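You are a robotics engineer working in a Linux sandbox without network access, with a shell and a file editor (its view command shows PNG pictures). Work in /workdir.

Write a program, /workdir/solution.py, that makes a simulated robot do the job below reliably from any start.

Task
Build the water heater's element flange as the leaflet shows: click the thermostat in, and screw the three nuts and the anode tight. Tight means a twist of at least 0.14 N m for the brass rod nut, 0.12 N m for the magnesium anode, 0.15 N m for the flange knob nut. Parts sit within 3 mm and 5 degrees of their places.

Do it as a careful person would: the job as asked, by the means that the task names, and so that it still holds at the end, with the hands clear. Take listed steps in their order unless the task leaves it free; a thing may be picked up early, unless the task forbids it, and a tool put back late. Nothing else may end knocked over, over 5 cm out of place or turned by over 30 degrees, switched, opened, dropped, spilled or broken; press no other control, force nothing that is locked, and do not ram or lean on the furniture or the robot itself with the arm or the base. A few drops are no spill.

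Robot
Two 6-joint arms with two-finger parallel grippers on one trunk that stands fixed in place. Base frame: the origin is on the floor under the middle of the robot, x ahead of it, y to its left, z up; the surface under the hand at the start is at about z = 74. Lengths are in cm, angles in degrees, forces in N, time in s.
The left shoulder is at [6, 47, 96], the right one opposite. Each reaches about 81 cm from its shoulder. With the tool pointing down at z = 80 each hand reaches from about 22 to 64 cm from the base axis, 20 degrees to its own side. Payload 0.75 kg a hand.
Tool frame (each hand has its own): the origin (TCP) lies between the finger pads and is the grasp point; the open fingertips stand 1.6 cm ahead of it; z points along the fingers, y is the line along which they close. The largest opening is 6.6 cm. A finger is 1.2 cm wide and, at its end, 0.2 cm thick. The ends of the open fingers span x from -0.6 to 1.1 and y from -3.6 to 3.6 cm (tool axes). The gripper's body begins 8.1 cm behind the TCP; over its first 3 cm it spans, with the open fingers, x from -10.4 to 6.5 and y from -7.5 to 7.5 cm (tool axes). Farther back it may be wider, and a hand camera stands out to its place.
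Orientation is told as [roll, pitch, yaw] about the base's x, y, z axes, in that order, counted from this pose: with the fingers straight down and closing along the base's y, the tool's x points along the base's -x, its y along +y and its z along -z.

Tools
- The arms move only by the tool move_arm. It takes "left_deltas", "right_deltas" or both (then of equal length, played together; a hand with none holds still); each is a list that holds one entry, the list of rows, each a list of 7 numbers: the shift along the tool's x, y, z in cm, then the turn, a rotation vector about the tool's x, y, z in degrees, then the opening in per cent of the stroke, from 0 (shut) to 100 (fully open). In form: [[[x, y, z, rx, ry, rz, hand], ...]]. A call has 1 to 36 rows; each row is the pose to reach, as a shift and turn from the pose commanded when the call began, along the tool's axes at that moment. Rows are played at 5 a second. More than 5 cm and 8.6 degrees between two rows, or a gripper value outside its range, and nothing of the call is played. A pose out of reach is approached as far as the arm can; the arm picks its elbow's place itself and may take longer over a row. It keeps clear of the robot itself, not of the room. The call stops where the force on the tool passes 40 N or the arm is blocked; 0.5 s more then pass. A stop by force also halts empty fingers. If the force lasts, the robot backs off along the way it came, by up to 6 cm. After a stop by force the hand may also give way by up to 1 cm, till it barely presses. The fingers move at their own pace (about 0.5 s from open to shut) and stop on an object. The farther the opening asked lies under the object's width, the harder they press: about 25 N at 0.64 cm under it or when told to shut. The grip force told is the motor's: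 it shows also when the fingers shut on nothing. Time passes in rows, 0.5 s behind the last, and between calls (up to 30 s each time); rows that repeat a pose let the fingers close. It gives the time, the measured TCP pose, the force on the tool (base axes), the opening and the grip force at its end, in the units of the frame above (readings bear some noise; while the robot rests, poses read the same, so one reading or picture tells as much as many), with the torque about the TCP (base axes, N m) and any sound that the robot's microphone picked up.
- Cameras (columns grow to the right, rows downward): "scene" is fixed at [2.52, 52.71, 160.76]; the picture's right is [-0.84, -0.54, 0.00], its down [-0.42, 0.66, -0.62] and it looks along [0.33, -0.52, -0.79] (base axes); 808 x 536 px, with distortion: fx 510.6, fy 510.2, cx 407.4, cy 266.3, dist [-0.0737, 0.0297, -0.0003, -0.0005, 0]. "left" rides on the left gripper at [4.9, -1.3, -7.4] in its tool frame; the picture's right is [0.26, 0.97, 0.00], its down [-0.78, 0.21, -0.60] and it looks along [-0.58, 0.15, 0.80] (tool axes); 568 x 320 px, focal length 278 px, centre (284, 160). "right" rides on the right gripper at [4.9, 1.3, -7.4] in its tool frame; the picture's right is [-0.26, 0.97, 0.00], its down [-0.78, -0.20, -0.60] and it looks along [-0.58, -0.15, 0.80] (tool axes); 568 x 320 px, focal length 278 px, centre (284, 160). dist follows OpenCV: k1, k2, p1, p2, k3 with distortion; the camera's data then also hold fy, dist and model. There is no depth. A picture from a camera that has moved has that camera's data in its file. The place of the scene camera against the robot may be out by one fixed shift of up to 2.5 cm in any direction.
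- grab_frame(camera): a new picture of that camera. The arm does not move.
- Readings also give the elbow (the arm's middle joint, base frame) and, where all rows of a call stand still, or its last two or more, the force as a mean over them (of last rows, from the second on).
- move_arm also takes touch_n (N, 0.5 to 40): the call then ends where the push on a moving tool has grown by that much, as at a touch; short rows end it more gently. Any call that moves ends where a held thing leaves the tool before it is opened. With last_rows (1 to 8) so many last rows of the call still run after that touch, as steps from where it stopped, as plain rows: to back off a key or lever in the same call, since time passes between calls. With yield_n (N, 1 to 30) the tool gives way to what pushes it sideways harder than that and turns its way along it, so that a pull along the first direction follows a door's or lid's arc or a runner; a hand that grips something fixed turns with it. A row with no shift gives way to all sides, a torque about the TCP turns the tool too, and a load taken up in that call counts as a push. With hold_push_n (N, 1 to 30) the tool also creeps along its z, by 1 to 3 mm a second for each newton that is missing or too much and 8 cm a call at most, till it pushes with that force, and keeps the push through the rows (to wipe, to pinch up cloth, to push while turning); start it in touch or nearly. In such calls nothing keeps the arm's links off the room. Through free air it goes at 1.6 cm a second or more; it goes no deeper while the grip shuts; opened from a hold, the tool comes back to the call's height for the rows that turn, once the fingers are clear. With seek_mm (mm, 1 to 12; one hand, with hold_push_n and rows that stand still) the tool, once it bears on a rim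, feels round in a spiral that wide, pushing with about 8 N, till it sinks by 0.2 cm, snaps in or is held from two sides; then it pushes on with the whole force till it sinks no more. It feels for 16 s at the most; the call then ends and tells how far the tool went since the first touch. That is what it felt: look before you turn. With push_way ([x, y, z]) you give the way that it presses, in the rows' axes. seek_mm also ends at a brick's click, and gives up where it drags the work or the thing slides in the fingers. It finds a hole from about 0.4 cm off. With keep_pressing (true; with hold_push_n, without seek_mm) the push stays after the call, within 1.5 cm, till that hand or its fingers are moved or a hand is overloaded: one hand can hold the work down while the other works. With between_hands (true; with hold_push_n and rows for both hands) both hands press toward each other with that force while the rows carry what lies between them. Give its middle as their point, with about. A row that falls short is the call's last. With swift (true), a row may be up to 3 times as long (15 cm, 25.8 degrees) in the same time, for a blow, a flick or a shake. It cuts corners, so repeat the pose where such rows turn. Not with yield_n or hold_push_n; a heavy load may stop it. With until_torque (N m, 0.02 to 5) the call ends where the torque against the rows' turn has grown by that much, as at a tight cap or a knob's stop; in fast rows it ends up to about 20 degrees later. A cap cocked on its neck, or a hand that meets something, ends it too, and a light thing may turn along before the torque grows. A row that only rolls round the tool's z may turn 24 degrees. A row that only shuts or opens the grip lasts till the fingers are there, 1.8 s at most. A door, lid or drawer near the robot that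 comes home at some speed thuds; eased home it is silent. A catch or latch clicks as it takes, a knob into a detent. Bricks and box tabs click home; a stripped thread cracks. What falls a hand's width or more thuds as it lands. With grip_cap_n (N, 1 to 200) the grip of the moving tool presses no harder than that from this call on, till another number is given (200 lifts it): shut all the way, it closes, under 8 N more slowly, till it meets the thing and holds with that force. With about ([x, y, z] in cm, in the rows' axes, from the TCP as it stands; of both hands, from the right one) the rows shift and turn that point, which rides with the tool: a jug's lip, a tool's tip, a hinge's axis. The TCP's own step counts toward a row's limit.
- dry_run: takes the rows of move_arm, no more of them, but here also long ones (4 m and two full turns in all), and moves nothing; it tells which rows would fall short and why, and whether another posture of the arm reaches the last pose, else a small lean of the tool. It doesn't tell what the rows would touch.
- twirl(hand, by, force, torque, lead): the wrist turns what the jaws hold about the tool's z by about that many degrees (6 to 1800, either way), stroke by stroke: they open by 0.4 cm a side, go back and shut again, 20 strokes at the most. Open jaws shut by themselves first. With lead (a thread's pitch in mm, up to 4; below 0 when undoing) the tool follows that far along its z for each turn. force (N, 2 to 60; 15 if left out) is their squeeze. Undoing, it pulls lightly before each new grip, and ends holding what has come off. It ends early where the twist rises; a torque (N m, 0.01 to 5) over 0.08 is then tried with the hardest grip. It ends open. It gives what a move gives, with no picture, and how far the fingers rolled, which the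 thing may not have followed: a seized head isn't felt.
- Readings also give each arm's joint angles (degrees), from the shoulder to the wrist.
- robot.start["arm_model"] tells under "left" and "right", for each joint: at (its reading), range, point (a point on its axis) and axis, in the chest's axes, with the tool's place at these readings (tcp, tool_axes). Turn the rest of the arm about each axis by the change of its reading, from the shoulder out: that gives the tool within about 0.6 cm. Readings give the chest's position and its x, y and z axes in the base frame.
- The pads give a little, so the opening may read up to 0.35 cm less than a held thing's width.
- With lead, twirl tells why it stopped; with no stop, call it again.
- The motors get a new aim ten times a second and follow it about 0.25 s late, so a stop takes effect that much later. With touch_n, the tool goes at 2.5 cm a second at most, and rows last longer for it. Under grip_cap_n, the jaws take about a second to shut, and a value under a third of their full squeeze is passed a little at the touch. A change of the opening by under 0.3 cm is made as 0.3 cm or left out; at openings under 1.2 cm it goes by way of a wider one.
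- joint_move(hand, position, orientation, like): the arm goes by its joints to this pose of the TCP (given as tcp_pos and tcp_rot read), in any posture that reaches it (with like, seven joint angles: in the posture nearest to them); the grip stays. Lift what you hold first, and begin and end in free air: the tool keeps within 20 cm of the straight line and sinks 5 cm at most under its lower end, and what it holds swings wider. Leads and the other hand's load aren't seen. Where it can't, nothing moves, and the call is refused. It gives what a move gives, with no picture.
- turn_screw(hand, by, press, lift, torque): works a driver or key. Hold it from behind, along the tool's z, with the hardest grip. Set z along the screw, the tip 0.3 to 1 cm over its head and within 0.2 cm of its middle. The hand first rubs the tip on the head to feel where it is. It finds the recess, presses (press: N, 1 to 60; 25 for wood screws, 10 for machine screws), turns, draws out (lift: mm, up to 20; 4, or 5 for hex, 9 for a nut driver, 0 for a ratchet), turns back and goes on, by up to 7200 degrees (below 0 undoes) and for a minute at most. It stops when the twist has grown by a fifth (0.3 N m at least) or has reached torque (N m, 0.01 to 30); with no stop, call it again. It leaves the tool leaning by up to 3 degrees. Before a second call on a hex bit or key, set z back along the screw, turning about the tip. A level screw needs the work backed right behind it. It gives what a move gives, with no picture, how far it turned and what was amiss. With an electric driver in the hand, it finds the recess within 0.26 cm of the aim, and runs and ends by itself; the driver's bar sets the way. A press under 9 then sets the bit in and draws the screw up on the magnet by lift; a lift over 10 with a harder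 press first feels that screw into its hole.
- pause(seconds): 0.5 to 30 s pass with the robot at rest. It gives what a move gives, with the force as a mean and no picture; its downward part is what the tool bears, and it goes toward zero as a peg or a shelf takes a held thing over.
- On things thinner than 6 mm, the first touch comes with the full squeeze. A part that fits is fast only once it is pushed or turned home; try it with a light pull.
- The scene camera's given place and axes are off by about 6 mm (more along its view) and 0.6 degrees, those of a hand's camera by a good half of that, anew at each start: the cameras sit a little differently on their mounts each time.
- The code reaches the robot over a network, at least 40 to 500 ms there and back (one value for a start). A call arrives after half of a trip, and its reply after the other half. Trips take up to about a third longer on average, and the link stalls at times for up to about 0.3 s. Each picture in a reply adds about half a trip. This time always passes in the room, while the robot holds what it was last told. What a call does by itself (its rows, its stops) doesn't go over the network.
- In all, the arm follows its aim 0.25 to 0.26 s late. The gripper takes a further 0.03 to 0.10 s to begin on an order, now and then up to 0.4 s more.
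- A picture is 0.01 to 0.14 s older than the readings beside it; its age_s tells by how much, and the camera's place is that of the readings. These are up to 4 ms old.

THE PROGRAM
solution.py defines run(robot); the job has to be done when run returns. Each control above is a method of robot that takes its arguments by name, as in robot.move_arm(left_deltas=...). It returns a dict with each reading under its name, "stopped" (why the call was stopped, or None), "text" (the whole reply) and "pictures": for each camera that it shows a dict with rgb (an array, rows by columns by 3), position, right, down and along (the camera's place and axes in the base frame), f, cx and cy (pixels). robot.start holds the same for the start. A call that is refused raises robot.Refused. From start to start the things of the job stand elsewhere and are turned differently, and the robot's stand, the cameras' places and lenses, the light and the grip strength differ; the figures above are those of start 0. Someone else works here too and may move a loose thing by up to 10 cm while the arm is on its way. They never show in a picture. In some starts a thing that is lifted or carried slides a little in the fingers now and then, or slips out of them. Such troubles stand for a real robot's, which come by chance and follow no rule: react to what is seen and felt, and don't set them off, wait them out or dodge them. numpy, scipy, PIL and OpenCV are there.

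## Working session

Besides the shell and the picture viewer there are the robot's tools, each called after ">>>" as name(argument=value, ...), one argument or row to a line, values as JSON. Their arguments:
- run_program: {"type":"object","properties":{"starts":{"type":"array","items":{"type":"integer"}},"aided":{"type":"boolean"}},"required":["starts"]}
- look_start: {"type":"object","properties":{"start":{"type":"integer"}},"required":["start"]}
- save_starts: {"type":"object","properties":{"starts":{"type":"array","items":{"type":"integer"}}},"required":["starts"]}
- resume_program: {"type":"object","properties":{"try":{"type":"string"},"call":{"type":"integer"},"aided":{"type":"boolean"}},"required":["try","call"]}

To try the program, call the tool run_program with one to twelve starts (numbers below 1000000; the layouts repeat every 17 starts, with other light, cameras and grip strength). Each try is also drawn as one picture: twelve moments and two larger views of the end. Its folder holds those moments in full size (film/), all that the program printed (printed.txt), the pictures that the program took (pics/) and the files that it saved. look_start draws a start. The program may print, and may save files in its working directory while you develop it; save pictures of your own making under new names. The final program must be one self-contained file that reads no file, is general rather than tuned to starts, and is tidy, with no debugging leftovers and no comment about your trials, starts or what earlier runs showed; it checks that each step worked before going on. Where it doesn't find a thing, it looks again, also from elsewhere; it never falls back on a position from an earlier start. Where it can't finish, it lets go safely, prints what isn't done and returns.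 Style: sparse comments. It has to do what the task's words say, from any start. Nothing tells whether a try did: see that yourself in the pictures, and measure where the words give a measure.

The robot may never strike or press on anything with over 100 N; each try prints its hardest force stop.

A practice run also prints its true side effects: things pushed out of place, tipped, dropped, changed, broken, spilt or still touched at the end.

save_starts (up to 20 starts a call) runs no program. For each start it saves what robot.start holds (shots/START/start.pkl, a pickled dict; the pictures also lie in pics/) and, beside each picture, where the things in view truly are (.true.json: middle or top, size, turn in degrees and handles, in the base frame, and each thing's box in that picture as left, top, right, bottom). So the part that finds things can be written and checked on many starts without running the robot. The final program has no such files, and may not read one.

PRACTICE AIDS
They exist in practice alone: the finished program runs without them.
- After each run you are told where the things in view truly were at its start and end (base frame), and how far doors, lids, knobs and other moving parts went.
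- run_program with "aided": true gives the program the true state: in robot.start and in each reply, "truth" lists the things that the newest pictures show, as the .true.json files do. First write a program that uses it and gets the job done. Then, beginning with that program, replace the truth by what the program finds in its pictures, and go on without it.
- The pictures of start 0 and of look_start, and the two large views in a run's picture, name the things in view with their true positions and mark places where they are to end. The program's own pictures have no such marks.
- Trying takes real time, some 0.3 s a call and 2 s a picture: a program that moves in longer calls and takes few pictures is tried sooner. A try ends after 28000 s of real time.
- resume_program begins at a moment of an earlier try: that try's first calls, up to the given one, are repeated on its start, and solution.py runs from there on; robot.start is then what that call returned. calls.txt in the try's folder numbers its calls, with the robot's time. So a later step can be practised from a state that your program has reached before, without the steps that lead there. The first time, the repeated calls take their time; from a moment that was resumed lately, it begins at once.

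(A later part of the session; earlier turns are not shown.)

```bash
cd /workdir; cat src/60_steps*
```

```text
# ---------------------------------------------------------------- handling parts

FLANGE_WEIGHT, FLANGE_BALANCE = 6.5, vec(0, 0.35, 3)


def at_height(pose, z):
    return pose.shifted((z - pose.p[2]) * UP)


def track(cell, part, views):
    """Follows the held part, which may have slid in the fingers; gives the share of its edges found."""
    start, tool, ends = part.pose, part.parent.tool, []
    sway = 3 if part.kind in ("flange", "anode", "gasket") else 0.3
    twists = [start @ Pose().turned(yaw * UP, np.r_[ROD, 0]) for yaw in (-12, -6, 6, 12) if part.kind == "flange"]
    slides = [start.turned(tool.R[:, 1] * angle, tool(PAD)).shifted(tool.R @ [x, 0, z])
              for angle in (0, 10, -10) for x, z in ((0, 0), (0.6, 0), (-0.6, 0), (0, 0.6), (0, -0.6))]
    for k, pose in enumerate([start] + twists + slides):
        slid = k > len(twists)
        part.put(pose, part.parent)
        hits, share = cell.fit(part, views, [0.2, 0.2, 0.25] + ([5, 5, 2.5] if slid else [sway, sway, 2.5]))
        ends.append((share - 0.08 * slid, part.pose))
        if k == len(twists) and max(end[0] for end in ends) > 0.6:
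            break
    share, pose = max(ends, key=lambda end: end[0])
    part.put(pose, part.parent)
    return share


def sight(cell, part, arm):
    """A last look at a loose part before the hand goes to it."""
    noted = part.pose
    share = locate(cell, part, [cell.look(arm)], [noted], 0.8)
    note("pre", share, part)
    if share < 0.35:
        part.put(noted)
        raise Trouble(f"the {part.kind} is not where it was")


def pick(cell, plan):
    arm, part, grip = plan.arm, plan.part, plan.grip
    note("plan", part.kind, round(plan.score, 2), plan.arm.side, plan.grip.heading, plan.grip.tilt, plan.goal.yaw + plan.grip.heading, plan.goal.p)
    cell.mishaps.append(part.middle)
    cell.travel(arm, arm.solve(backed(part.pose @ grip.pose)), grip=grip.opening)
    sight(cell, part, arm)
    pose = part.pose @ grip.pose
    arm.glide(pose.shifted(0.9 * UP), pace=1.2)
    arm.come_down(pose)
    arm.squeeze(0)
    note("shut", arm.opening, pose.step_to(arm.tool))
    if not grip.holds(arm):
        arm.squeeze(grip.opening)
        raise Trouble(f"the grip missed the {part.kind}")
    for holder in cell.with_riders(part)[1:]:
        seat(holder, holder.pose)
    part.put(part.pose.shifted(pose.R[:, 1] * (pose.R[:, 1] @ (arm.tool.p - pose.p))), arm)
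    arm.held, arm.load, cell.plan = part, FLANGE_WEIGHT * (part.kind == "flange"), plan
    arm.glide(arm.tool.shifted(plan.start.rise * UP), pace=0.8, free=False)
    if arm.load:
        axis, pivot = arm.tool.R[:, 1], arm.tool(PAD)
        hang = part.pose(FLANGE_BALANCE) - pivot
        part.put(part.pose.turned(axis * np.degrees(np.arctan2(np.cross(UP, hang) @ axis, -hang[2])), pivot), arm)
    note("held", track(cell, part, [cell.look(arm)]), part)
    cell.mishaps.pop()


def let_go(arm):
    arm.held.put(arm.held.pose)
    arm.held.distance = np.inf
    arm.held, arm.load = None, 0.0


def release(plan):
    arm = plan.arm
    let_go(arm)
    arm.relax()
    arm.squeeze(plan.grip.opening)
    arm.glide(backed(arm.tool), pace=0.8, free=False)


def set_down(cell, plan, goal):
    arm, part = plan.arm, plan.part
    cell.travel(arm, arm.solve(goal.shifted(plan.start.rise * UP) @ plan.grip.pose))
    note("carried", track(cell, part, [cell.look(arm)]), part)
    arm.glide(goal.shifted(0.9 * UP) @ part.local.inv, pace=1.2)
    arm.come_down(goal.shifted(-0.15 * UP) @ part.local.inv)
    release(plan)
    part.put(goal)


def fetch(cell, kind, goal, entry):
    """Takes a part in a grip that serves at its goal, setting it down on the way if none does."""
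    for stopovers in range(4):
        part = inspect(cell, kind, goal)
        note("seen", part.trust, part, part.pose.p)
        start, end = Access(cell, part, part.pose), Access(cell, part, goal, entry + 3.2 - goal.p[2])
        plan = Plan(start, end, 0.1)
        if plan.score < 0.4 and stopovers < 2 and kind != "anode":
            move = stopover(cell, start, end, plan.score + 0.15 * bool(plan.arm))
            if move:
                pick(cell, move)
                set_down(cell, move, move.goal)
                continue
        if not plan.arm:
            cell.mishaps.append(part.middle)
            break
        pick(cell, plan)
        return plan
    raise Trouble(f"no grip for the {kind}")


def watch(cell, arm, path, part, pose, below, distance):
    """Takes an arm to the start of a path, and the other hand's camera to see the part from the side."""
    watcher = cell.other(arm)
    cell.make_way(arm, path)
    cell.travel(arm, path[0])
    heading = bearing(arm.tool.R[:, 2]) + watcher.sign * 90
    cell.travel(watcher, cell.find_view(watcher, part, pose, pose.p - below * UP, heading, 25, distance, path), grip=FULL_OPENING)


def bring_over(cell, plan, above, below, distance):
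    path = [plan.arm.solve(pose @ plan.grip.pose) for pose in (above.shifted(2.5 * UP), plan.goal, plan.goal.toward(above, 0.5))]
    watch(cell, plan.arm, path, plan.part, above, below, distance)


def recheck(cell, plan, tag="check"):
    share = track(cell, plan.part, [cell.look(arm) for arm in cell.arms])
    note(tag, share, plan.part, plan.goal.step_to(plan.part.pose))
    if share < 0.3 or not plan.grip.holds(plan.arm):
        raise Trouble(f"the {plan.part.kind} does not sit right in the fingers")


def line_up(cell, plan, above, tolerance=0.1, sway=1.0):
    """Brings the held part to a pose, as both cameras see it."""
    arm, part = plan.arm, plan.part
    mouth = np.r_[ROD, 0] * bool(arm.load)
    recheck(cell, plan, "over")
    for attempt in range(4):
        # The flange swings about the line between the pads, which no turn of the hand can mend.
        swing = arm.tool.R[:, 1] * (above.step_to(part.pose)[3:] @ arm.tool.R[:, 1]) * bool(arm.load)
        arm.settle(above.turned(swing, above(mouth)) @ part.local.inv, 0.7 * tolerance, part.local(mouth), sway)
        recheck(cell, plan, "align")
        miss, skew = (part.pose(mouth) - above(mouth))[:2], above.step_to(part.pose)[3:] - swing
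        if np.linalg.norm(miss) < tolerance * (1 + attempt / 2) and np.abs(skew).max() < 1.5:
            break


def let_down(plan, z, aside=(0, 0, 0)):
    """Sinks the held part to a height by a pure shift; gives how far above it the part stays."""
    way = (z - plan.part.pose.p[2]) * UP + aside
    plan.arm.slide(*np.linspace(0 * way, way, int(abs(way[2]) / 0.35) + 2)[1:])
    return plan.part.pose.p[2] - z


def thread_on(cell, plan, entry, depth, below=-0.8, distance=15, sway=1.0):
    """Lowers the part onto the rod, stud or hole that it meets at the height entry."""
    arm, part, above = plan.arm, plan.part, at_height(plan.goal, entry + 0.7)
    bring_over(cell, plan, above, below, distance)
    for aside in ((0, 0), (0, 0), (0.13, 0), (-0.07, 0.12), (-0.07, -0.12), (0, 0)):
        line_up(cell, plan, above.shifted([*aside, 0]), sway=sway)
        let_down(plan, entry - 0.7)
        note("plain", plan.goal.step_to(part.pose), state(arm))
        if part.kind != "block":
            arm.bear_down(3)
        recheck(cell, plan)
        if part.pose.p[2] < entry - depth and np.linalg.norm((part.pose.p - plan.goal.p)[:2]) < 0.5:
            return
        arm.glide(above.shifted(UP) @ part.local.inv, pace=0.6, free=False)
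    raise Trouble(f"the {part.kind} does not go on")


def lower(plan, z, yaw=0.0):
    """Runs the held part along its guide to a height; gives how far above it the part stays."""
    arm, part = plan.arm, plan.part
    goal = plan.goal.turned(yaw * UP, np.r_[ROD, 0])
    heights = np.linspace(part.pose.p[2], z, int(abs(part.pose.p[2] - z) / 0.7) + 2)[1:]
    arm.play([arm.solve(at_height(goal, h) @ part.local.inv) for h in heights], pace=1, free=False)
    note("lower", z, yaw, plan.goal.step_to(part.pose), state(arm))
    return part.pose.p[2] - z


def seat(part, pose):
    part.put(pose)
    part.seated = True


def in_place(cell, part, goal, arms):
    """Whether the cameras show the part at its goal; the part is left where they show it."""
    part.put(goal)
    hits, share = cell.fit(part, [cell.look(arm) for arm in arms], [0.15, 0.15, 0.3, 1, 1, 2])
    note("placed", (hits, share), part, goal.step_to(part.pose))
    return hits > 10 and share > 0.45 and np.linalg.norm(part.pose.p - goal.p) < 0.4 and part.pose.lean < 4


def confirm(cell, plan, goal):
    if not in_place(cell, plan.part, goal, cell.arms):
        raise Trouble(f"the {plan.part.kind} is not in its place")


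def click_thermostat(cell, plan):
    arm = plan.arm
    arm.heard = ""
    thread_on(cell, plan, SOCKET_TOP, 0.15)
    for force in (10, 15, 20, 25, 30):
        if "snap" not in arm.heard:
            arm.bear_down(force)
            note("click", force, plan.goal.step_to(plan.part.pose), arm.heard, state(arm))
    if "snap" not in arm.heard:
        raise Trouble("the thermostat did not click")
    release(plan)
    seat(plan.part, plan.goal)


def stack_block(cell, plan):
    thread_on(cell, plan, ROD_TOP, 0.3)
    if lower(plan, plan.goal.p[2] - 0.3) > 0.5:
        plan.arm.bear_down(4)
    release(plan)
    confirm(cell, plan, plan.goal)
    seat(plan.part, plan.goal)


def fit_flange(cell, plan):
    arm, part, axis = plan.arm, plan.part, np.r_[ROD, 0]
    bring_over(cell, plan, at_height(plan.goal, 18.8), 2, 28)
    line_up(cell, plan, at_height(plan.goal, 18.8), 0.15)
    plumb = (axis - part.pose(axis + 13.6 * UP)) * [1, 1, 0]
    let_down(plan, 16.0)
    let_down(plan, 14.4, plumb)
    # It has to pass the top block, the thermostat's stem, the studs and their shoulders in turn.
    for z in (14.2, 11.7, 6.3, 4.1, 3.0):
        recheck(cell, plan, "stage")
        for k, yaw in enumerate((0, 2.5, -2.5, 0, 5, -5, 0)):
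            if lower(plan, z, yaw) < 0.75:
                break
            if k % 3 == 2:
                lower(plan, part.pose.p[2] + 1.5)
                recheck(cell, plan, "again")
        else:
            raise Trouble("the flange does not go down")
    release(plan)
    confirm(cell, plan, plan.goal)
    seat(part, Pose([*part.pose.p[:2], SHOULDER_TOP], rot_z(part.pose.yaw)))
    part.datum = True


def fit_gasket(cell, plan):
    arm, part, wide = plan.arm, plan.part, plan.goal.shifted([-0.34, -0.2, 0])
    bring_over(cell, plan, at_height(wide, 20), 5, 28)
    line_up(cell, plan, at_height(wide, 20), 0.25)
    arm.glide(at_height(wide, 7) @ part.local.inv, pace=1.2, free=False)
    line_up(cell, plan, at_height(plan.goal, 5.4), 0.1, 0.2)
    let_down(plan, 4.2)
    recheck(cell, plan)
    release(plan)
    in_place(cell, part, at_height(plan.goal, GASKET_SEAT), cell.arms)
    seat(part, at_height(plan.goal, GASKET_SEAT))


# ---------------------------------------------------------------- turning parts on their threads

# For each kind: the heights where it meets its thread and is caught by it, the pitch, and the force to rub it with.
THREADS = {"nut": (ROD_TOP, 17.17, 0.1, 3.2), "knob": (5.3, 4.57, 0.125, 3.0), "anode": (5.95, 5.45, 0.125, 2.5)}
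TURNS, TIGHT = 6, 0.22


class Strokes:
    """The arm and grips with the longest free swing round a part on its thread."""

    def __init__(self, cell, part):
        self.cell, self.part, self.bias, best = cell, part, np.zeros(3), 0
        self.caught, self.pitch, self.force = THREADS[part.kind][1:]
        self.home, self.axis = self.caught - TURNS * self.pitch, part.pose.p[:2]
        for arm, family in itertools.product(cell.arms, grips(part.kind)):
            run = []
            for grip in family if family[0].tilt < 60 else []:
                poses = [Pose([*part.pose.p[:2], z]) @ grip.pose for z in (self.home, self.caught)]
                room = roominess(cell, arm, part, poses, grip.opening)
                run = run + [(grip, room)] if room > 0.35 else []
                score = min(len(run), 8) * np.mean([room for _, room in run[-8:]] or [0]) - 8 * grip.cost
                if len(run) > 2 and score > best:
                    best, self.arm, self.grip, self.swing = score, arm, grip, 10 * (len(run[-8:]) - 1)
        if not best:
            raise Trouble(f"no room to turn the {part.kind}")

    def pose(self, turned):
        return Pose(self.part.pose.p, rot_z(-turned)) @ self.grip.pose

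    def path(self, start, end, step=7.5):
        angles = np.linspace(start, end, int(np.ceil(abs(end - start) / step)) + 1)
        return [self.arm.solve(self.pose(a).shifted(self.bias)) for a in angles]

    def begin(self):
        arm, part, pose = self.arm, self.part, self.pose(self.swing / 2)
        watch(self.cell, arm, [arm.solve(backed(pose))] + self.path(0, self.swing, 20), part, part.pose, part.pose.p[2] / 3, 24)
        arm.squeeze(self.grip.opening)
        self.turns_left()
        pose = self.pose(self.swing / 2)
        arm.glide(pose.shifted(0.6 * UP), pace=1.2)
        arm.glide(pose, pace=0.4)

    def turns_left(self):
        """Looks where the part stands now, and tells from its height how many turns it has to go."""
        cell, part, ends = self.cell, self.part, []
        cell.loosen(0.1)
        views = [cell.look(cell.other(self.arm)), cell.look(self.arm)]
        for axis, z in itertools.product((self.axis, part.pose.p[:2]), np.linspace(self.home, self.caught, 3)):
            part.put(Pose([*axis, z]))
            ends.append((cell.fit(part, views, [0.15, 0.15, 0.3, 0.3, 0.3, 0.1])[1], *part.pose.p))
        share, *seen = max(ends)
        part.put(Pose(seen)); cell.fit(part, views, [0.01]*6, (2,))
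        note("turns", share, part, part.pose.p, *[v.score[:2] for v in views], self.bias, cell.errors[36:])
        if share < 0.3 or np.linalg.norm(seen[:2] - self.axis) > 0.8 or seen[2] > self.caught + 0.4:
            part.put(Pose([*self.axis, self.caught]))
            raise Trouble(f"the {part.kind} does not show on its thread")
        part.put(Pose(seen))
        return (seen[2] - self.home) / self.pitch

    def correct(self):
        self.bias += 0.7 * (self.pose(self.swing / 2).p - self.arm.tool.p)

    def rub(self, turns):
        """Spins the loose part by drawing each finger along it in turn."""
        arm = self.arm
        self.part.put(at_height(self.part.pose, max(self.home, self.part.pose.p[2] - turns * self.pitch / 2)))
        pose = self.pose(self.swing / 2).shifted(self.bias)
        ahead = unit(pose.R[:, 2] * [1, 1, 0])
        left = np.cross(UP, ahead)
        loop = [(-1, -1), (0, -1), (1, -1), (1, 0), (1, 1), (0, 1), (-1, 1), (-1, 0)]
        path = [arm.strained(arm.solve(pose.shifted((1.2 * a + 0.35) * ahead + 0.25 * b * left)), self.force * b * left)
                for a, b in loop]
        arm.play(path * round(3.5 * turns) + [arm.solve(pose)], pace=1.5, grip=self.grip.width + 0.5, free=False)
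        self.cell.loosen(0.2)

    def twist(self, torque=TIGHT):
        """One stroke with the hardest grip; tells whether the twist rose to that of a tight part."""
        arm, tight = self.arm, False
        arm.play(self.path(self.swing / 2, 0), grip=self.grip.opening, free=False)
        arm.squeeze(0)
        if not self.grip.holds(arm):
            raise Trouble(f"the grip missed the {self.part.kind}")
        try:
            arm.play(self.path(0, self.swing, 4), pace=4, free=False, until_torque=torque)
        except Trouble:
            tight = "torque grew" in arm.reply["stopped"]
        turned = wrap(self.grip.heading - bearing(arm.tool.R[:, 2]))
        note("twist", turned, self.pose(turned).step_to(arm.tool)[:3], state(arm), arm.reply["stopped"], arm.heard[-30:])
        arm.relax()
        arm.squeeze(self.grip.opening)
        arm.play(self.path(turned, self.swing / 2))
        return tight


def screw_home(cell, part):
    strokes, firm = Strokes(cell, part), 0
    note("strokes", strokes.arm.side, strokes.grip.heading, strokes.swing, strokes.grip.tilt)
    strokes.begin()
    for _ in range(16):
        strokes.correct()
        turns = strokes.turns_left()
        if firm >= 2 and turns < 2.2:
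            strokes.arm.glide(backed(strokes.arm.tool), pace=0.8)
            return
        if not firm or turns >= 2.2:
            strokes.rub(np.clip(turns + 0.5, 0.9, 3))
            if turns > 2.5:
                continue
            strokes.correct()
            strokes.turns_left()
        firm = firm + 1 if strokes.twist() else 0
    raise Trouble(f"the {part.kind} does not get tight")


def start_thread(cell, plan):
    entry, caught = THREADS[plan.part.kind][:2]
    options = {"below": -4, "distance": 20, "sway": 0.4} if plan.part.kind == "anode" else {}
    thread_on(cell, plan, entry, entry - caught - 0.26, **options)
    release(plan)
    seat(plan.part, Pose([*plan.goal.p[:2], caught]))


# ---------------------------------------------------------------- the job

def back_off(cell, arm):
    """Frees the empty hand from whatever it is at."""
    if cell.gaps(arm, [arm.q]).min() < 1.5:
        arm.relax()
        arm.squeeze(max(arm.grip, arm.opening + 1))
        arm.glide(backed(arm.tool), pace=0.8, free=False)


def recover(cell, keep):
    """Gets both hands clear after a mishap; a part still held is kept, or put back where it came from."""
    plan = cell.plan
    for arm in cell.arms:
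        if arm.held:
            arm.relax()
            if not plan.grip.holds(arm):
                let_go(arm)
                plan.part.put(resting(plan.part, plan.part.middle, rot_z(plan.part.pose.yaw)))
        if arm.held:
            clear = plan.entry + 1.5 if np.linalg.norm((plan.part.pose.p - plan.goal.p)[:2]) < 3 else 3
            arm.glide(arm.tool.shifted(max(0.1, clear - plan.part.pose.p[2]) * UP), pace=0.8, free=False)
            if not keep:
                set_down(cell, plan, plan.start.pose)
        else:
            back_off(cell, arm)


def persist(cell, action, attempts=6):
    for attempt in range(1, attempts + 1):
        try:
            return action()
        except Trouble as trouble:
            print(f"Attempt {attempt}: {trouble}")
            note("TROUBLE", str(trouble)); snapshot(cell)
            for _ in range(3):
                try:
                    recover(cell, keep=attempt % 2)
                    break
                except Trouble as trouble:
                    print(f"While backing off: {trouble}")
    raise Trouble("too many mishaps")


def install(cell, kind, goal, entry, mount):
    """Fetches a part and mounts it at its goal, where it meets the work at the height entry."""
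    def attempt():
        if not any(arm.held for arm in cell.arms):
            fetch(cell, kind, goal, entry).entry = entry
        mount(cell, cell.plan)

    persist(cell, attempt)
    return cell.plan.part


def screw_on(cell, kind, axis):
    entry, caught = THREADS[kind][:2]
    part = install(cell, kind, Pose([*axis, caught]), entry, start_thread)
    persist(cell, lambda: screw_home(cell, part), 3)


def on_flange(cell, point):
    return next(part for part in cell.parts if part.kind == "flange" and part.seated).pose([*point, 0])[:2]


def leaflet(cell):
    """The steps of the job, each with what it is to bring about."""
    blocks = [Pose([*ROD, PEDESTAL_TOP + level * BLOCK_HEIGHT]) for level in range(5)]
    return [("finding the carrier", lambda: persist(cell, lambda: survey(cell), 2)),
            ("thermostat", lambda: install(cell, "thermostat", Pose([*SOCKET, 1.0]), SOCKET_TOP, click_thermostat)),
            *[(f"block {n}", functools.partial(install, cell, "block", goal, ROD_TOP, stack_block)) for n, goal in enumerate(blocks, 1)],
            ("rod nut", lambda: screw_on(cell, "nut", ROD)),
            ("flange", lambda: install(cell, "flange", Pose([0, 0, SHOULDER_TOP]), 18.1, fit_flange)),
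            ("gasket", lambda: install(cell, "gasket", Pose([*on_flange(cell, (0, 0)), 4.45]), 19.1, fit_gasket)),
            *[(f"knob nut {n}", functools.partial(screw_on, cell, "knob", stud)) for n, stud in enumerate(STUDS, 1)],
            ("anode", lambda: screw_on(cell, "anode", on_flange(cell, BOSS)))]


def run(robot):
    cell = Cell(robot)
    steps = leaflet(cell)
    try:
        while steps:
            steps[0][1]()
            steps.pop(0)
    except Trouble as trouble:
        print(f"Giving up: {trouble}")
    for arm in cell.arms:
        try:
            cell.travel(arm, REST)
        except Trouble as trouble:
            print(f"While withdrawing: {trouble}")
    print("Not done: " + ", ".join(name for name, _ in steps) if steps else "The element flange is built.")
```

```bash
cd /workdir; cat src/00_head.py src/10_arm.py
```

```text
"""Assembles the water heater's element flange in the order of its leaflet.

Lengths are in cm and angles in degrees. The arms are soft and their readings are
off by millimetres and degrees, so every part is steered by fitting its model to
the edges seen in the hand cameras.
"""
import functools
import itertools

import cv2
import numpy as np
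from scipy.spatial import ConvexHull
from scipy.spatial.distance import cdist
from scipy.spatial.transform import Rotation

UP = np.array([0.0, 0.0, 1.0])
SIDES = ("left", "right")


def vec(*values):
    return np.array(values, float)


def unit(v):
    return v / np.maximum(np.linalg.norm(v, axis=-1, keepdims=True), 1e-9)


def turn(rotvec):
    return Rotation.from_rotvec(rotvec, degrees=True).as_matrix()


def rotvec(R):
    return Rotation.from_matrix(R).as_rotvec(degrees=True)


def rot_z(angle):
    c, s = np.cos(np.radians(angle)), np.sin(np.radians(angle))
    return np.array([[c, -s, 0], [s, c, 0], [0, 0, 1.0]])


def rot_y(angle):
    c, s = np.cos(np.radians(angle)), np.sin(np.radians(angle))
    return np.array([[c, 0, s], [0, 1.0, 0], [-s, 0, c]])


def wrap(angle, period=360.0):
    return (angle + period / 2) % period - period / 2


def bearing(v):
    return np.degrees(np.arctan2(v[1], v[0]))


class Pose:
    def __init__(self, p=(0, 0, 0), R=None):
        self.p = np.array(p, float)
        self.R = np.eye(3) if R is None else np.array(R, float)

    def __matmul__(self, other):
        return Pose(self.p + self.R @ other.p, self.R @ other.R)

    def __call__(self, points):
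        return np.asarray(points, float) @ self.R.T + self.p

    @property
    def inv(self):
        return Pose(-self.R.T @ self.p, self.R.T)

    @property
    def yaw(self):
        return bearing([self.R[0, 0] + self.R[1, 1], self.R[1, 0] - self.R[0, 1]])

    @property
    def lean(self):
        return np.degrees(np.arccos(np.clip(self.R[2, 2], -1, 1)))

    def shifted(self, d):
        return Pose(self.p + d, self.R)

    def turned(self, w, about=None):
        about, R = self.p if about is None else about, turn(w)
        return Pose(about + R @ (self.p - about), R @ self.R)

    def nudged(self, step):
        return Pose(self.p + step[:3], turn(step[3:]) @ self.R)

    def step_to(self, other):
        return np.r_[other.p - self.p, rotvec(other.R @ self.R.T)]

    def toward(self, other, share):
        return self.nudged(self.step_to(other) * share)


# ---------------------------------------------------------------- the arms

DOWN = np.diag([-1.0, 1.0, -1.0])
UPPER_ARM, FOREARM, WRIST_TO_TCP = vec(5.955, 0, 30.0), 30.0, 19.97
JOINT_LOW, JOINT_HIGH = vec(-168, -98, 28, -163, 9, -168), vec(168, 69.5, 163, 163, 121, 168)
STIFFNESS, FRICTION = vec(2, 4, 4, 1, 1.8, 0.4), vec(0.15, 0.2, 0.18, 0.27, 0.2, 0.2)  # N m per degree, degrees
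FULL_OPENING = 6.6


def tool_turn(heading, tilt):
    """Fingers tipped by tilt from straight down toward the heading, closing level."""
    return rot_z(heading) @ rot_y(-tilt) @ DOWN


class Trouble(Exception):
    """A step went wrong in a way that another attempt may mend."""


class Arm:
    """One arm in the frame of the work, with its errors, sag and friction learnt as it goes."""

    def __init__(self, robot, side):
        self.robot, self.side, self.sign = robot, side, -1 if side == "left" else 1
        self.shoulder = vec(*robot.start["chest position"]) + [6, -47 * self.sign, 0]
        self.base = Pose()
        # Joint offsets, then shift and turn of the stand, then of the camera on its mount.
        self.errors = np.zeros(18)
        self.spread = np.r_[1.5, 1, 1, 3.5, 1.5, 2.5, 0.3, 0.3, 0.15, 0.2, 0.2, 0.3, 0.08, 0.08, 0.1, [0.15] * 3]
        # For each joint: sag beyond the model's, and the factor on the model's friction.
        self.drag_terms, self.drag_doubt = np.tile([0.0, 1.0], (6, 1)), np.tile(np.diag([0.06, 0.08]), (6, 1, 1))
        self.held, self.load, self.adrift, self.sightings, self.heard = None, 0.0, True, 0.3, ""
        self.grip = FULL_OPENING
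        self.read(robot.start)
        self.mount = self.told_mount = self.reading.inv @ camera_pose(robot.start["pictures"][side])
        self.aim, self.way, self.command = self.q, np.zeros(6), self.reading

    def read(self, reply):
        angles = Rotation.from_euler("xyz", reply[self.side + "_tcp_rot"], degrees=True)
        self.reading = Pose(reply[self.side + "_tcp_pos"], angles.as_matrix() @ DOWN)
        self.q = self.angles(self.reading.shifted(-self.shoulder))
        self.opening, self.reply = reply[self.side + "_opening"], reply
        self.heard, self.fresh = self.heard + str(reply.get("heard") or ""), True

    def read_camera(self, picture):
        """Takes the joint angles from the camera's told place, which is steadier than the readings."""
        told = camera_pose(picture)
        if self.fresh:
            self.sightings, self.fresh = self.sightings + 1, False
            self.told_mount = self.told_mount.toward(self.reading.inv @ told, 1 / self.sightings)
        self.q = self.angles((told @ self.told_mount.inv).shifted(-self.shoulder))

    def links(self, q):
        """Joint axes, elbow, wrist and tool pose, counted from the shoulder."""
        waist = rot_z(self.sign * q[0])
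        elbow, forearm = waist @ rot_y(q[1]) @ UPPER_ARM, waist @ rot_y(q[1] + q[2])
        wrist, hand = elbow + FOREARM * forearm[:, 2], forearm @ rot_z(self.sign * q[3]) @ rot_y(q[4])
        axes = [self.sign * UP, waist[:, 1], waist[:, 1], self.sign * forearm[:, 2], hand[:, 1], self.sign * hand[:, 2]]
        return axes, elbow, wrist, Pose(wrist + WRIST_TO_TCP * hand[:, 2], hand @ rot_z(self.sign * q[5]))

    def angles(self, pose):
        wrist, upper = pose.p - WRIST_TO_TCP * pose.R[:, 2], np.linalg.norm(UPPER_ARM)
        bend = np.arccos(np.clip((wrist @ wrist - upper ** 2 - FOREARM ** 2) / (2 * upper * FOREARM), -1, 1))
        fall = np.arctan2(np.hypot(*wrist[:2]), wrist[2]) - np.arctan2(FOREARM * np.sin(bend), upper + FOREARM * np.cos(bend))
        crank, waist = np.arctan2(UPPER_ARM[0], UPPER_ARM[2]), bearing(wrist)
        M = (rot_z(waist) @ rot_y(np.degrees(fall + bend))).T @ pose.R
        return vec(self.sign * waist, np.degrees(fall - crank), np.degrees(bend + crank), self.sign * bearing(M[:, 2]),
                   np.degrees(np.arccos(np.clip(M[2, 2], -1, 1))), self.sign * bearing([-M[2, 0], M[2, 1]]))

    def calibrate(self, errors):
        self.errors = errors
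        self.stand = self.base.inv @ Pose(self.shoulder + errors[6:9], turn(errors[9:12]))
        self.eye = self.mount @ Pose(errors[12:15], turn(errors[15:]))

    def tool_at(self, q):
        return self.stand @ self.links(q + self.errors[:6])[3]

    @property
    def tool(self):
        return self.tool_at(self.q)

    pose, chain = tool, []  # so that a held part can ride on the arm like on a node

    def solve(self, pose):
        return self.angles(self.stand.inv @ pose) - self.errors[:6]

    def slack(self, q):
        """Degrees by which the joints keep off their limits and off full stretch."""
        return np.minimum(np.asarray(q) - JOINT_LOW, JOINT_HIGH - np.asarray(q)).min()

    def line(self, start, end, about=None):
        """Joint path along a straight line, or on an arc that keeps the point about on one."""
        step = start.step_to(end)
        n = int(max(1, np.linalg.norm(step[:3]) / 1.5, np.linalg.norm(step[3:]) / 4))
        pivot = Pose() if about is None else Pose(start.inv(about))
        return [self.solve((start @ pivot).toward(end @ pivot, k / n) @ pivot.inv) for k in range(1, n + 1)]

    def levers(self, q):
        """The torque in N m on each joint for a newton along each axis at the tool."""
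        axes, elbow, wrist, tool = self.links(q)
        return np.cross(axes, tool.p - [0 * elbow, 0 * elbow, elbow, wrist, wrist, wrist]) / 100

    def strained(self, q, force):
        """Where to aim so that the tool, kept at q, pushes with a force."""
        return q + self.levers(q) @ force / STIFFNESS

    def drag(self, q):
        """Sag and friction of the joints, which grow with the weight of the arm and its load."""
        lever, out = -self.levers(q)[:, 2], np.linalg.norm(self.links(q)[2][:2]) / 100
        upper = lever[1] - lever[2]
        weight = vec(0, 7.6 * upper + 7.5 * out + 3.7 * lever[1], 7.5 * (out - upper) + 3.7 * lever[2], 0, 0, 0)
        sag = 0.14 * weight + self.load * lever / STIFFNESS + self.drag_terms[:, 0]
        return sag, (FRICTION + 0.3 * np.abs(weight + self.load * lever) / STIFFNESS) * self.drag_terms[:, 1]

    def order(self, q, lead=0.0):
        """The pose to command so that the joints come to q."""
        sag, friction = self.drag(q)
        return self.links(q - sag + lead * friction)[3].shifted(self.shoulder)

    def lose_track(self):
        self.aim, self.way, self.adrift, self.command = self.q, np.zeros(6), True, self.order(self.q)

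    def anchor(self):
        """Gives the arm a known command; a stop leaves it with an unknown one."""
        self.lose_track()
        pose = self.command
        angles = Rotation.from_matrix(pose.R @ DOWN).as_euler("xyz", degrees=True)
        try:
            self.read(self.robot.joint_move(hand=self.side, position=pose.p.tolist(), orientation=angles.tolist()))
        except self.robot.Refused:
            pass
        self.adrift = False

    def play(self, path, pace=2.5, grip=None, rest=1, free=True, lead=1, **options):
        """Runs through joint positions at pace cm a row, leading each joint by its sag and friction."""
        if self.adrift and free:
            self.anchor()
        stations, since = [], self.aim
        for q in path:
            step = self.links(since)[3].step_to(self.links(q)[3])
            length = max(np.linalg.norm(step[:3]), np.linalg.norm(step[3:]) / 2.2, np.abs(q - since).max() / 3)
            n = int(np.ceil(max(length / pace, 1e-3)))
            stations += [since + (q - since) * k / n for k in range(1, n + 1)]
            since = q
        self.grip = self.grip if grip is None else float(np.clip(grip, 0, FULL_OPENING))
        commands, run = [], np.zeros(6)
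        for q in stations:
            move = q - self.aim
            run = np.where(move * run < 0, 0, run) + move
            self.aim, self.way = q, np.clip(self.way + move / 0.04, -1, 1)
            commands.append(self.order(q, lead * self.way))
        self.send(commands + commands[-1:] * rest, options)
        if free and not self.load:
            self.learn_drag(np.abs(run) > 1.0)

    def send(self, commands, options):
        poses = []
        for before, pose in zip([self.command] + commands, commands):
            step = before.step_to(pose)
            n = int(max(np.linalg.norm(step[:3]) / 4.8, np.linalg.norm(step[3:]) / 8.4)) + 1
            poses += [before.toward(pose, k / n) for k in range(1, n + 1)]
        for first in range(0, len(poses), 36):
            steps = [self.command.inv @ pose for pose in poses[first:first + 36]]
            rows = [np.r_[s.p, rotvec(s.R), 100 * self.grip / FULL_OPENING].round(4).tolist() for s in steps]
            reply = self.robot.move_arm(**{self.side + "_deltas": [rows]}, **options)
            self.read(reply)
            self.command = poses[first + len(rows) - 1]
            if reply["stopped"]:
                self.lose_track()
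                raise Trouble(f"the {self.side} arm stopped: {reply['stopped']}")

    def learn_drag(self, moved):
        """A Kalman step on each moved joint's sag and friction."""
        miss, friction = self.q - self.aim, self.drag(self.aim)[1] / self.drag_terms[:, 1]
        for j in np.flatnonzero(moved & (np.abs(miss) < 2)):
            P, h = self.drag_doubt[j] + np.diag([0.002, 0.001]), vec(1, -self.way[j] * friction[j])
            gain = P @ h / (h @ P @ h + 0.03 + 0.1 * miss[j] ** 2)
            self.drag_terms[j] = np.clip(self.drag_terms[j] + gain * miss[j], [-1, 0.3], [1, 2])
            self.drag_doubt[j] = P - np.outer(gain, h @ P)

    def glide(self, pose, **options):
        self.play(self.line(self.tool_at(self.aim), pose), **options)

    def slide(self, *offsets, rest=1, **options):
        """Shifts the command through offsets; the robot plays pure shifts more exactly than turns."""
        self.aim = self.solve(self.tool_at(self.aim).shifted(offsets[-1]))
        self.send([self.command.shifted(self.stand.R.T @ d) for d in offsets + offsets[-1:] * rest], options)

    def come_down(self, pose):
        """The last short way down, less what the arm is off by so far."""
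        miss = self.tool_at(self.aim).step_to(self.tool)
        self.glide(pose.nudged(-0.7 * miss), pace=0.35)
        high = self.tool.p[2] - pose.p[2]
        if high > 0.2:
            self.slide(-min(high, 0.5) * UP)

    def bear_down(self, force):
        self.play([self.strained(self.q, -force * UP)], rest=2, free=False)

    def relax(self):
        """Takes back what the command lies beyond the tool, so that the fingers bear on nothing."""
        self.play([self.q], free=False, lead=0)

    def settle(self, pose, tolerance, point, sway=1.0):
        """Comes down on a pose again and again, always by the same way, so that friction repeats itself."""
        goal, q = pose(point), self.solve(pose)
        lifted = q - np.r_[[0.4, 1.0, 1.4] + 2.6 * self.drag(q)[1][:3], 0, 0, 0]
        top = self.stand.R @ (self.links(lifted)[2] - self.links(q)[2]) * [sway, sway, 1]
        if np.abs(self.tool.step_to(pose)[3:]).max() > 0.6 or np.linalg.norm(self.tool(point) - goal) > 0.6:
            self.play([self.solve(pose.shifted(0.5 * top)), self.solve(pose.shifted(0.05 * top))], pace=1.2)
        for share in (0.6, 1, 0.8):
            miss = self.tool(point) - goal
            if share != 0.6 and np.linalg.norm(miss * [1, 1, 0.3]) < tolerance:
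                break
            self.slide(*(np.outer([1, 1, 0.6, 0.3, 0.1, 0], top) - share * miss))
            self.aim = q

    def squeeze(self, opening):
        """Opens or shuts the fingers while the arm stays as it is."""
        self.grip = float(np.clip(opening, 0, FULL_OPENING))
        self.slide(np.zeros(3))
```

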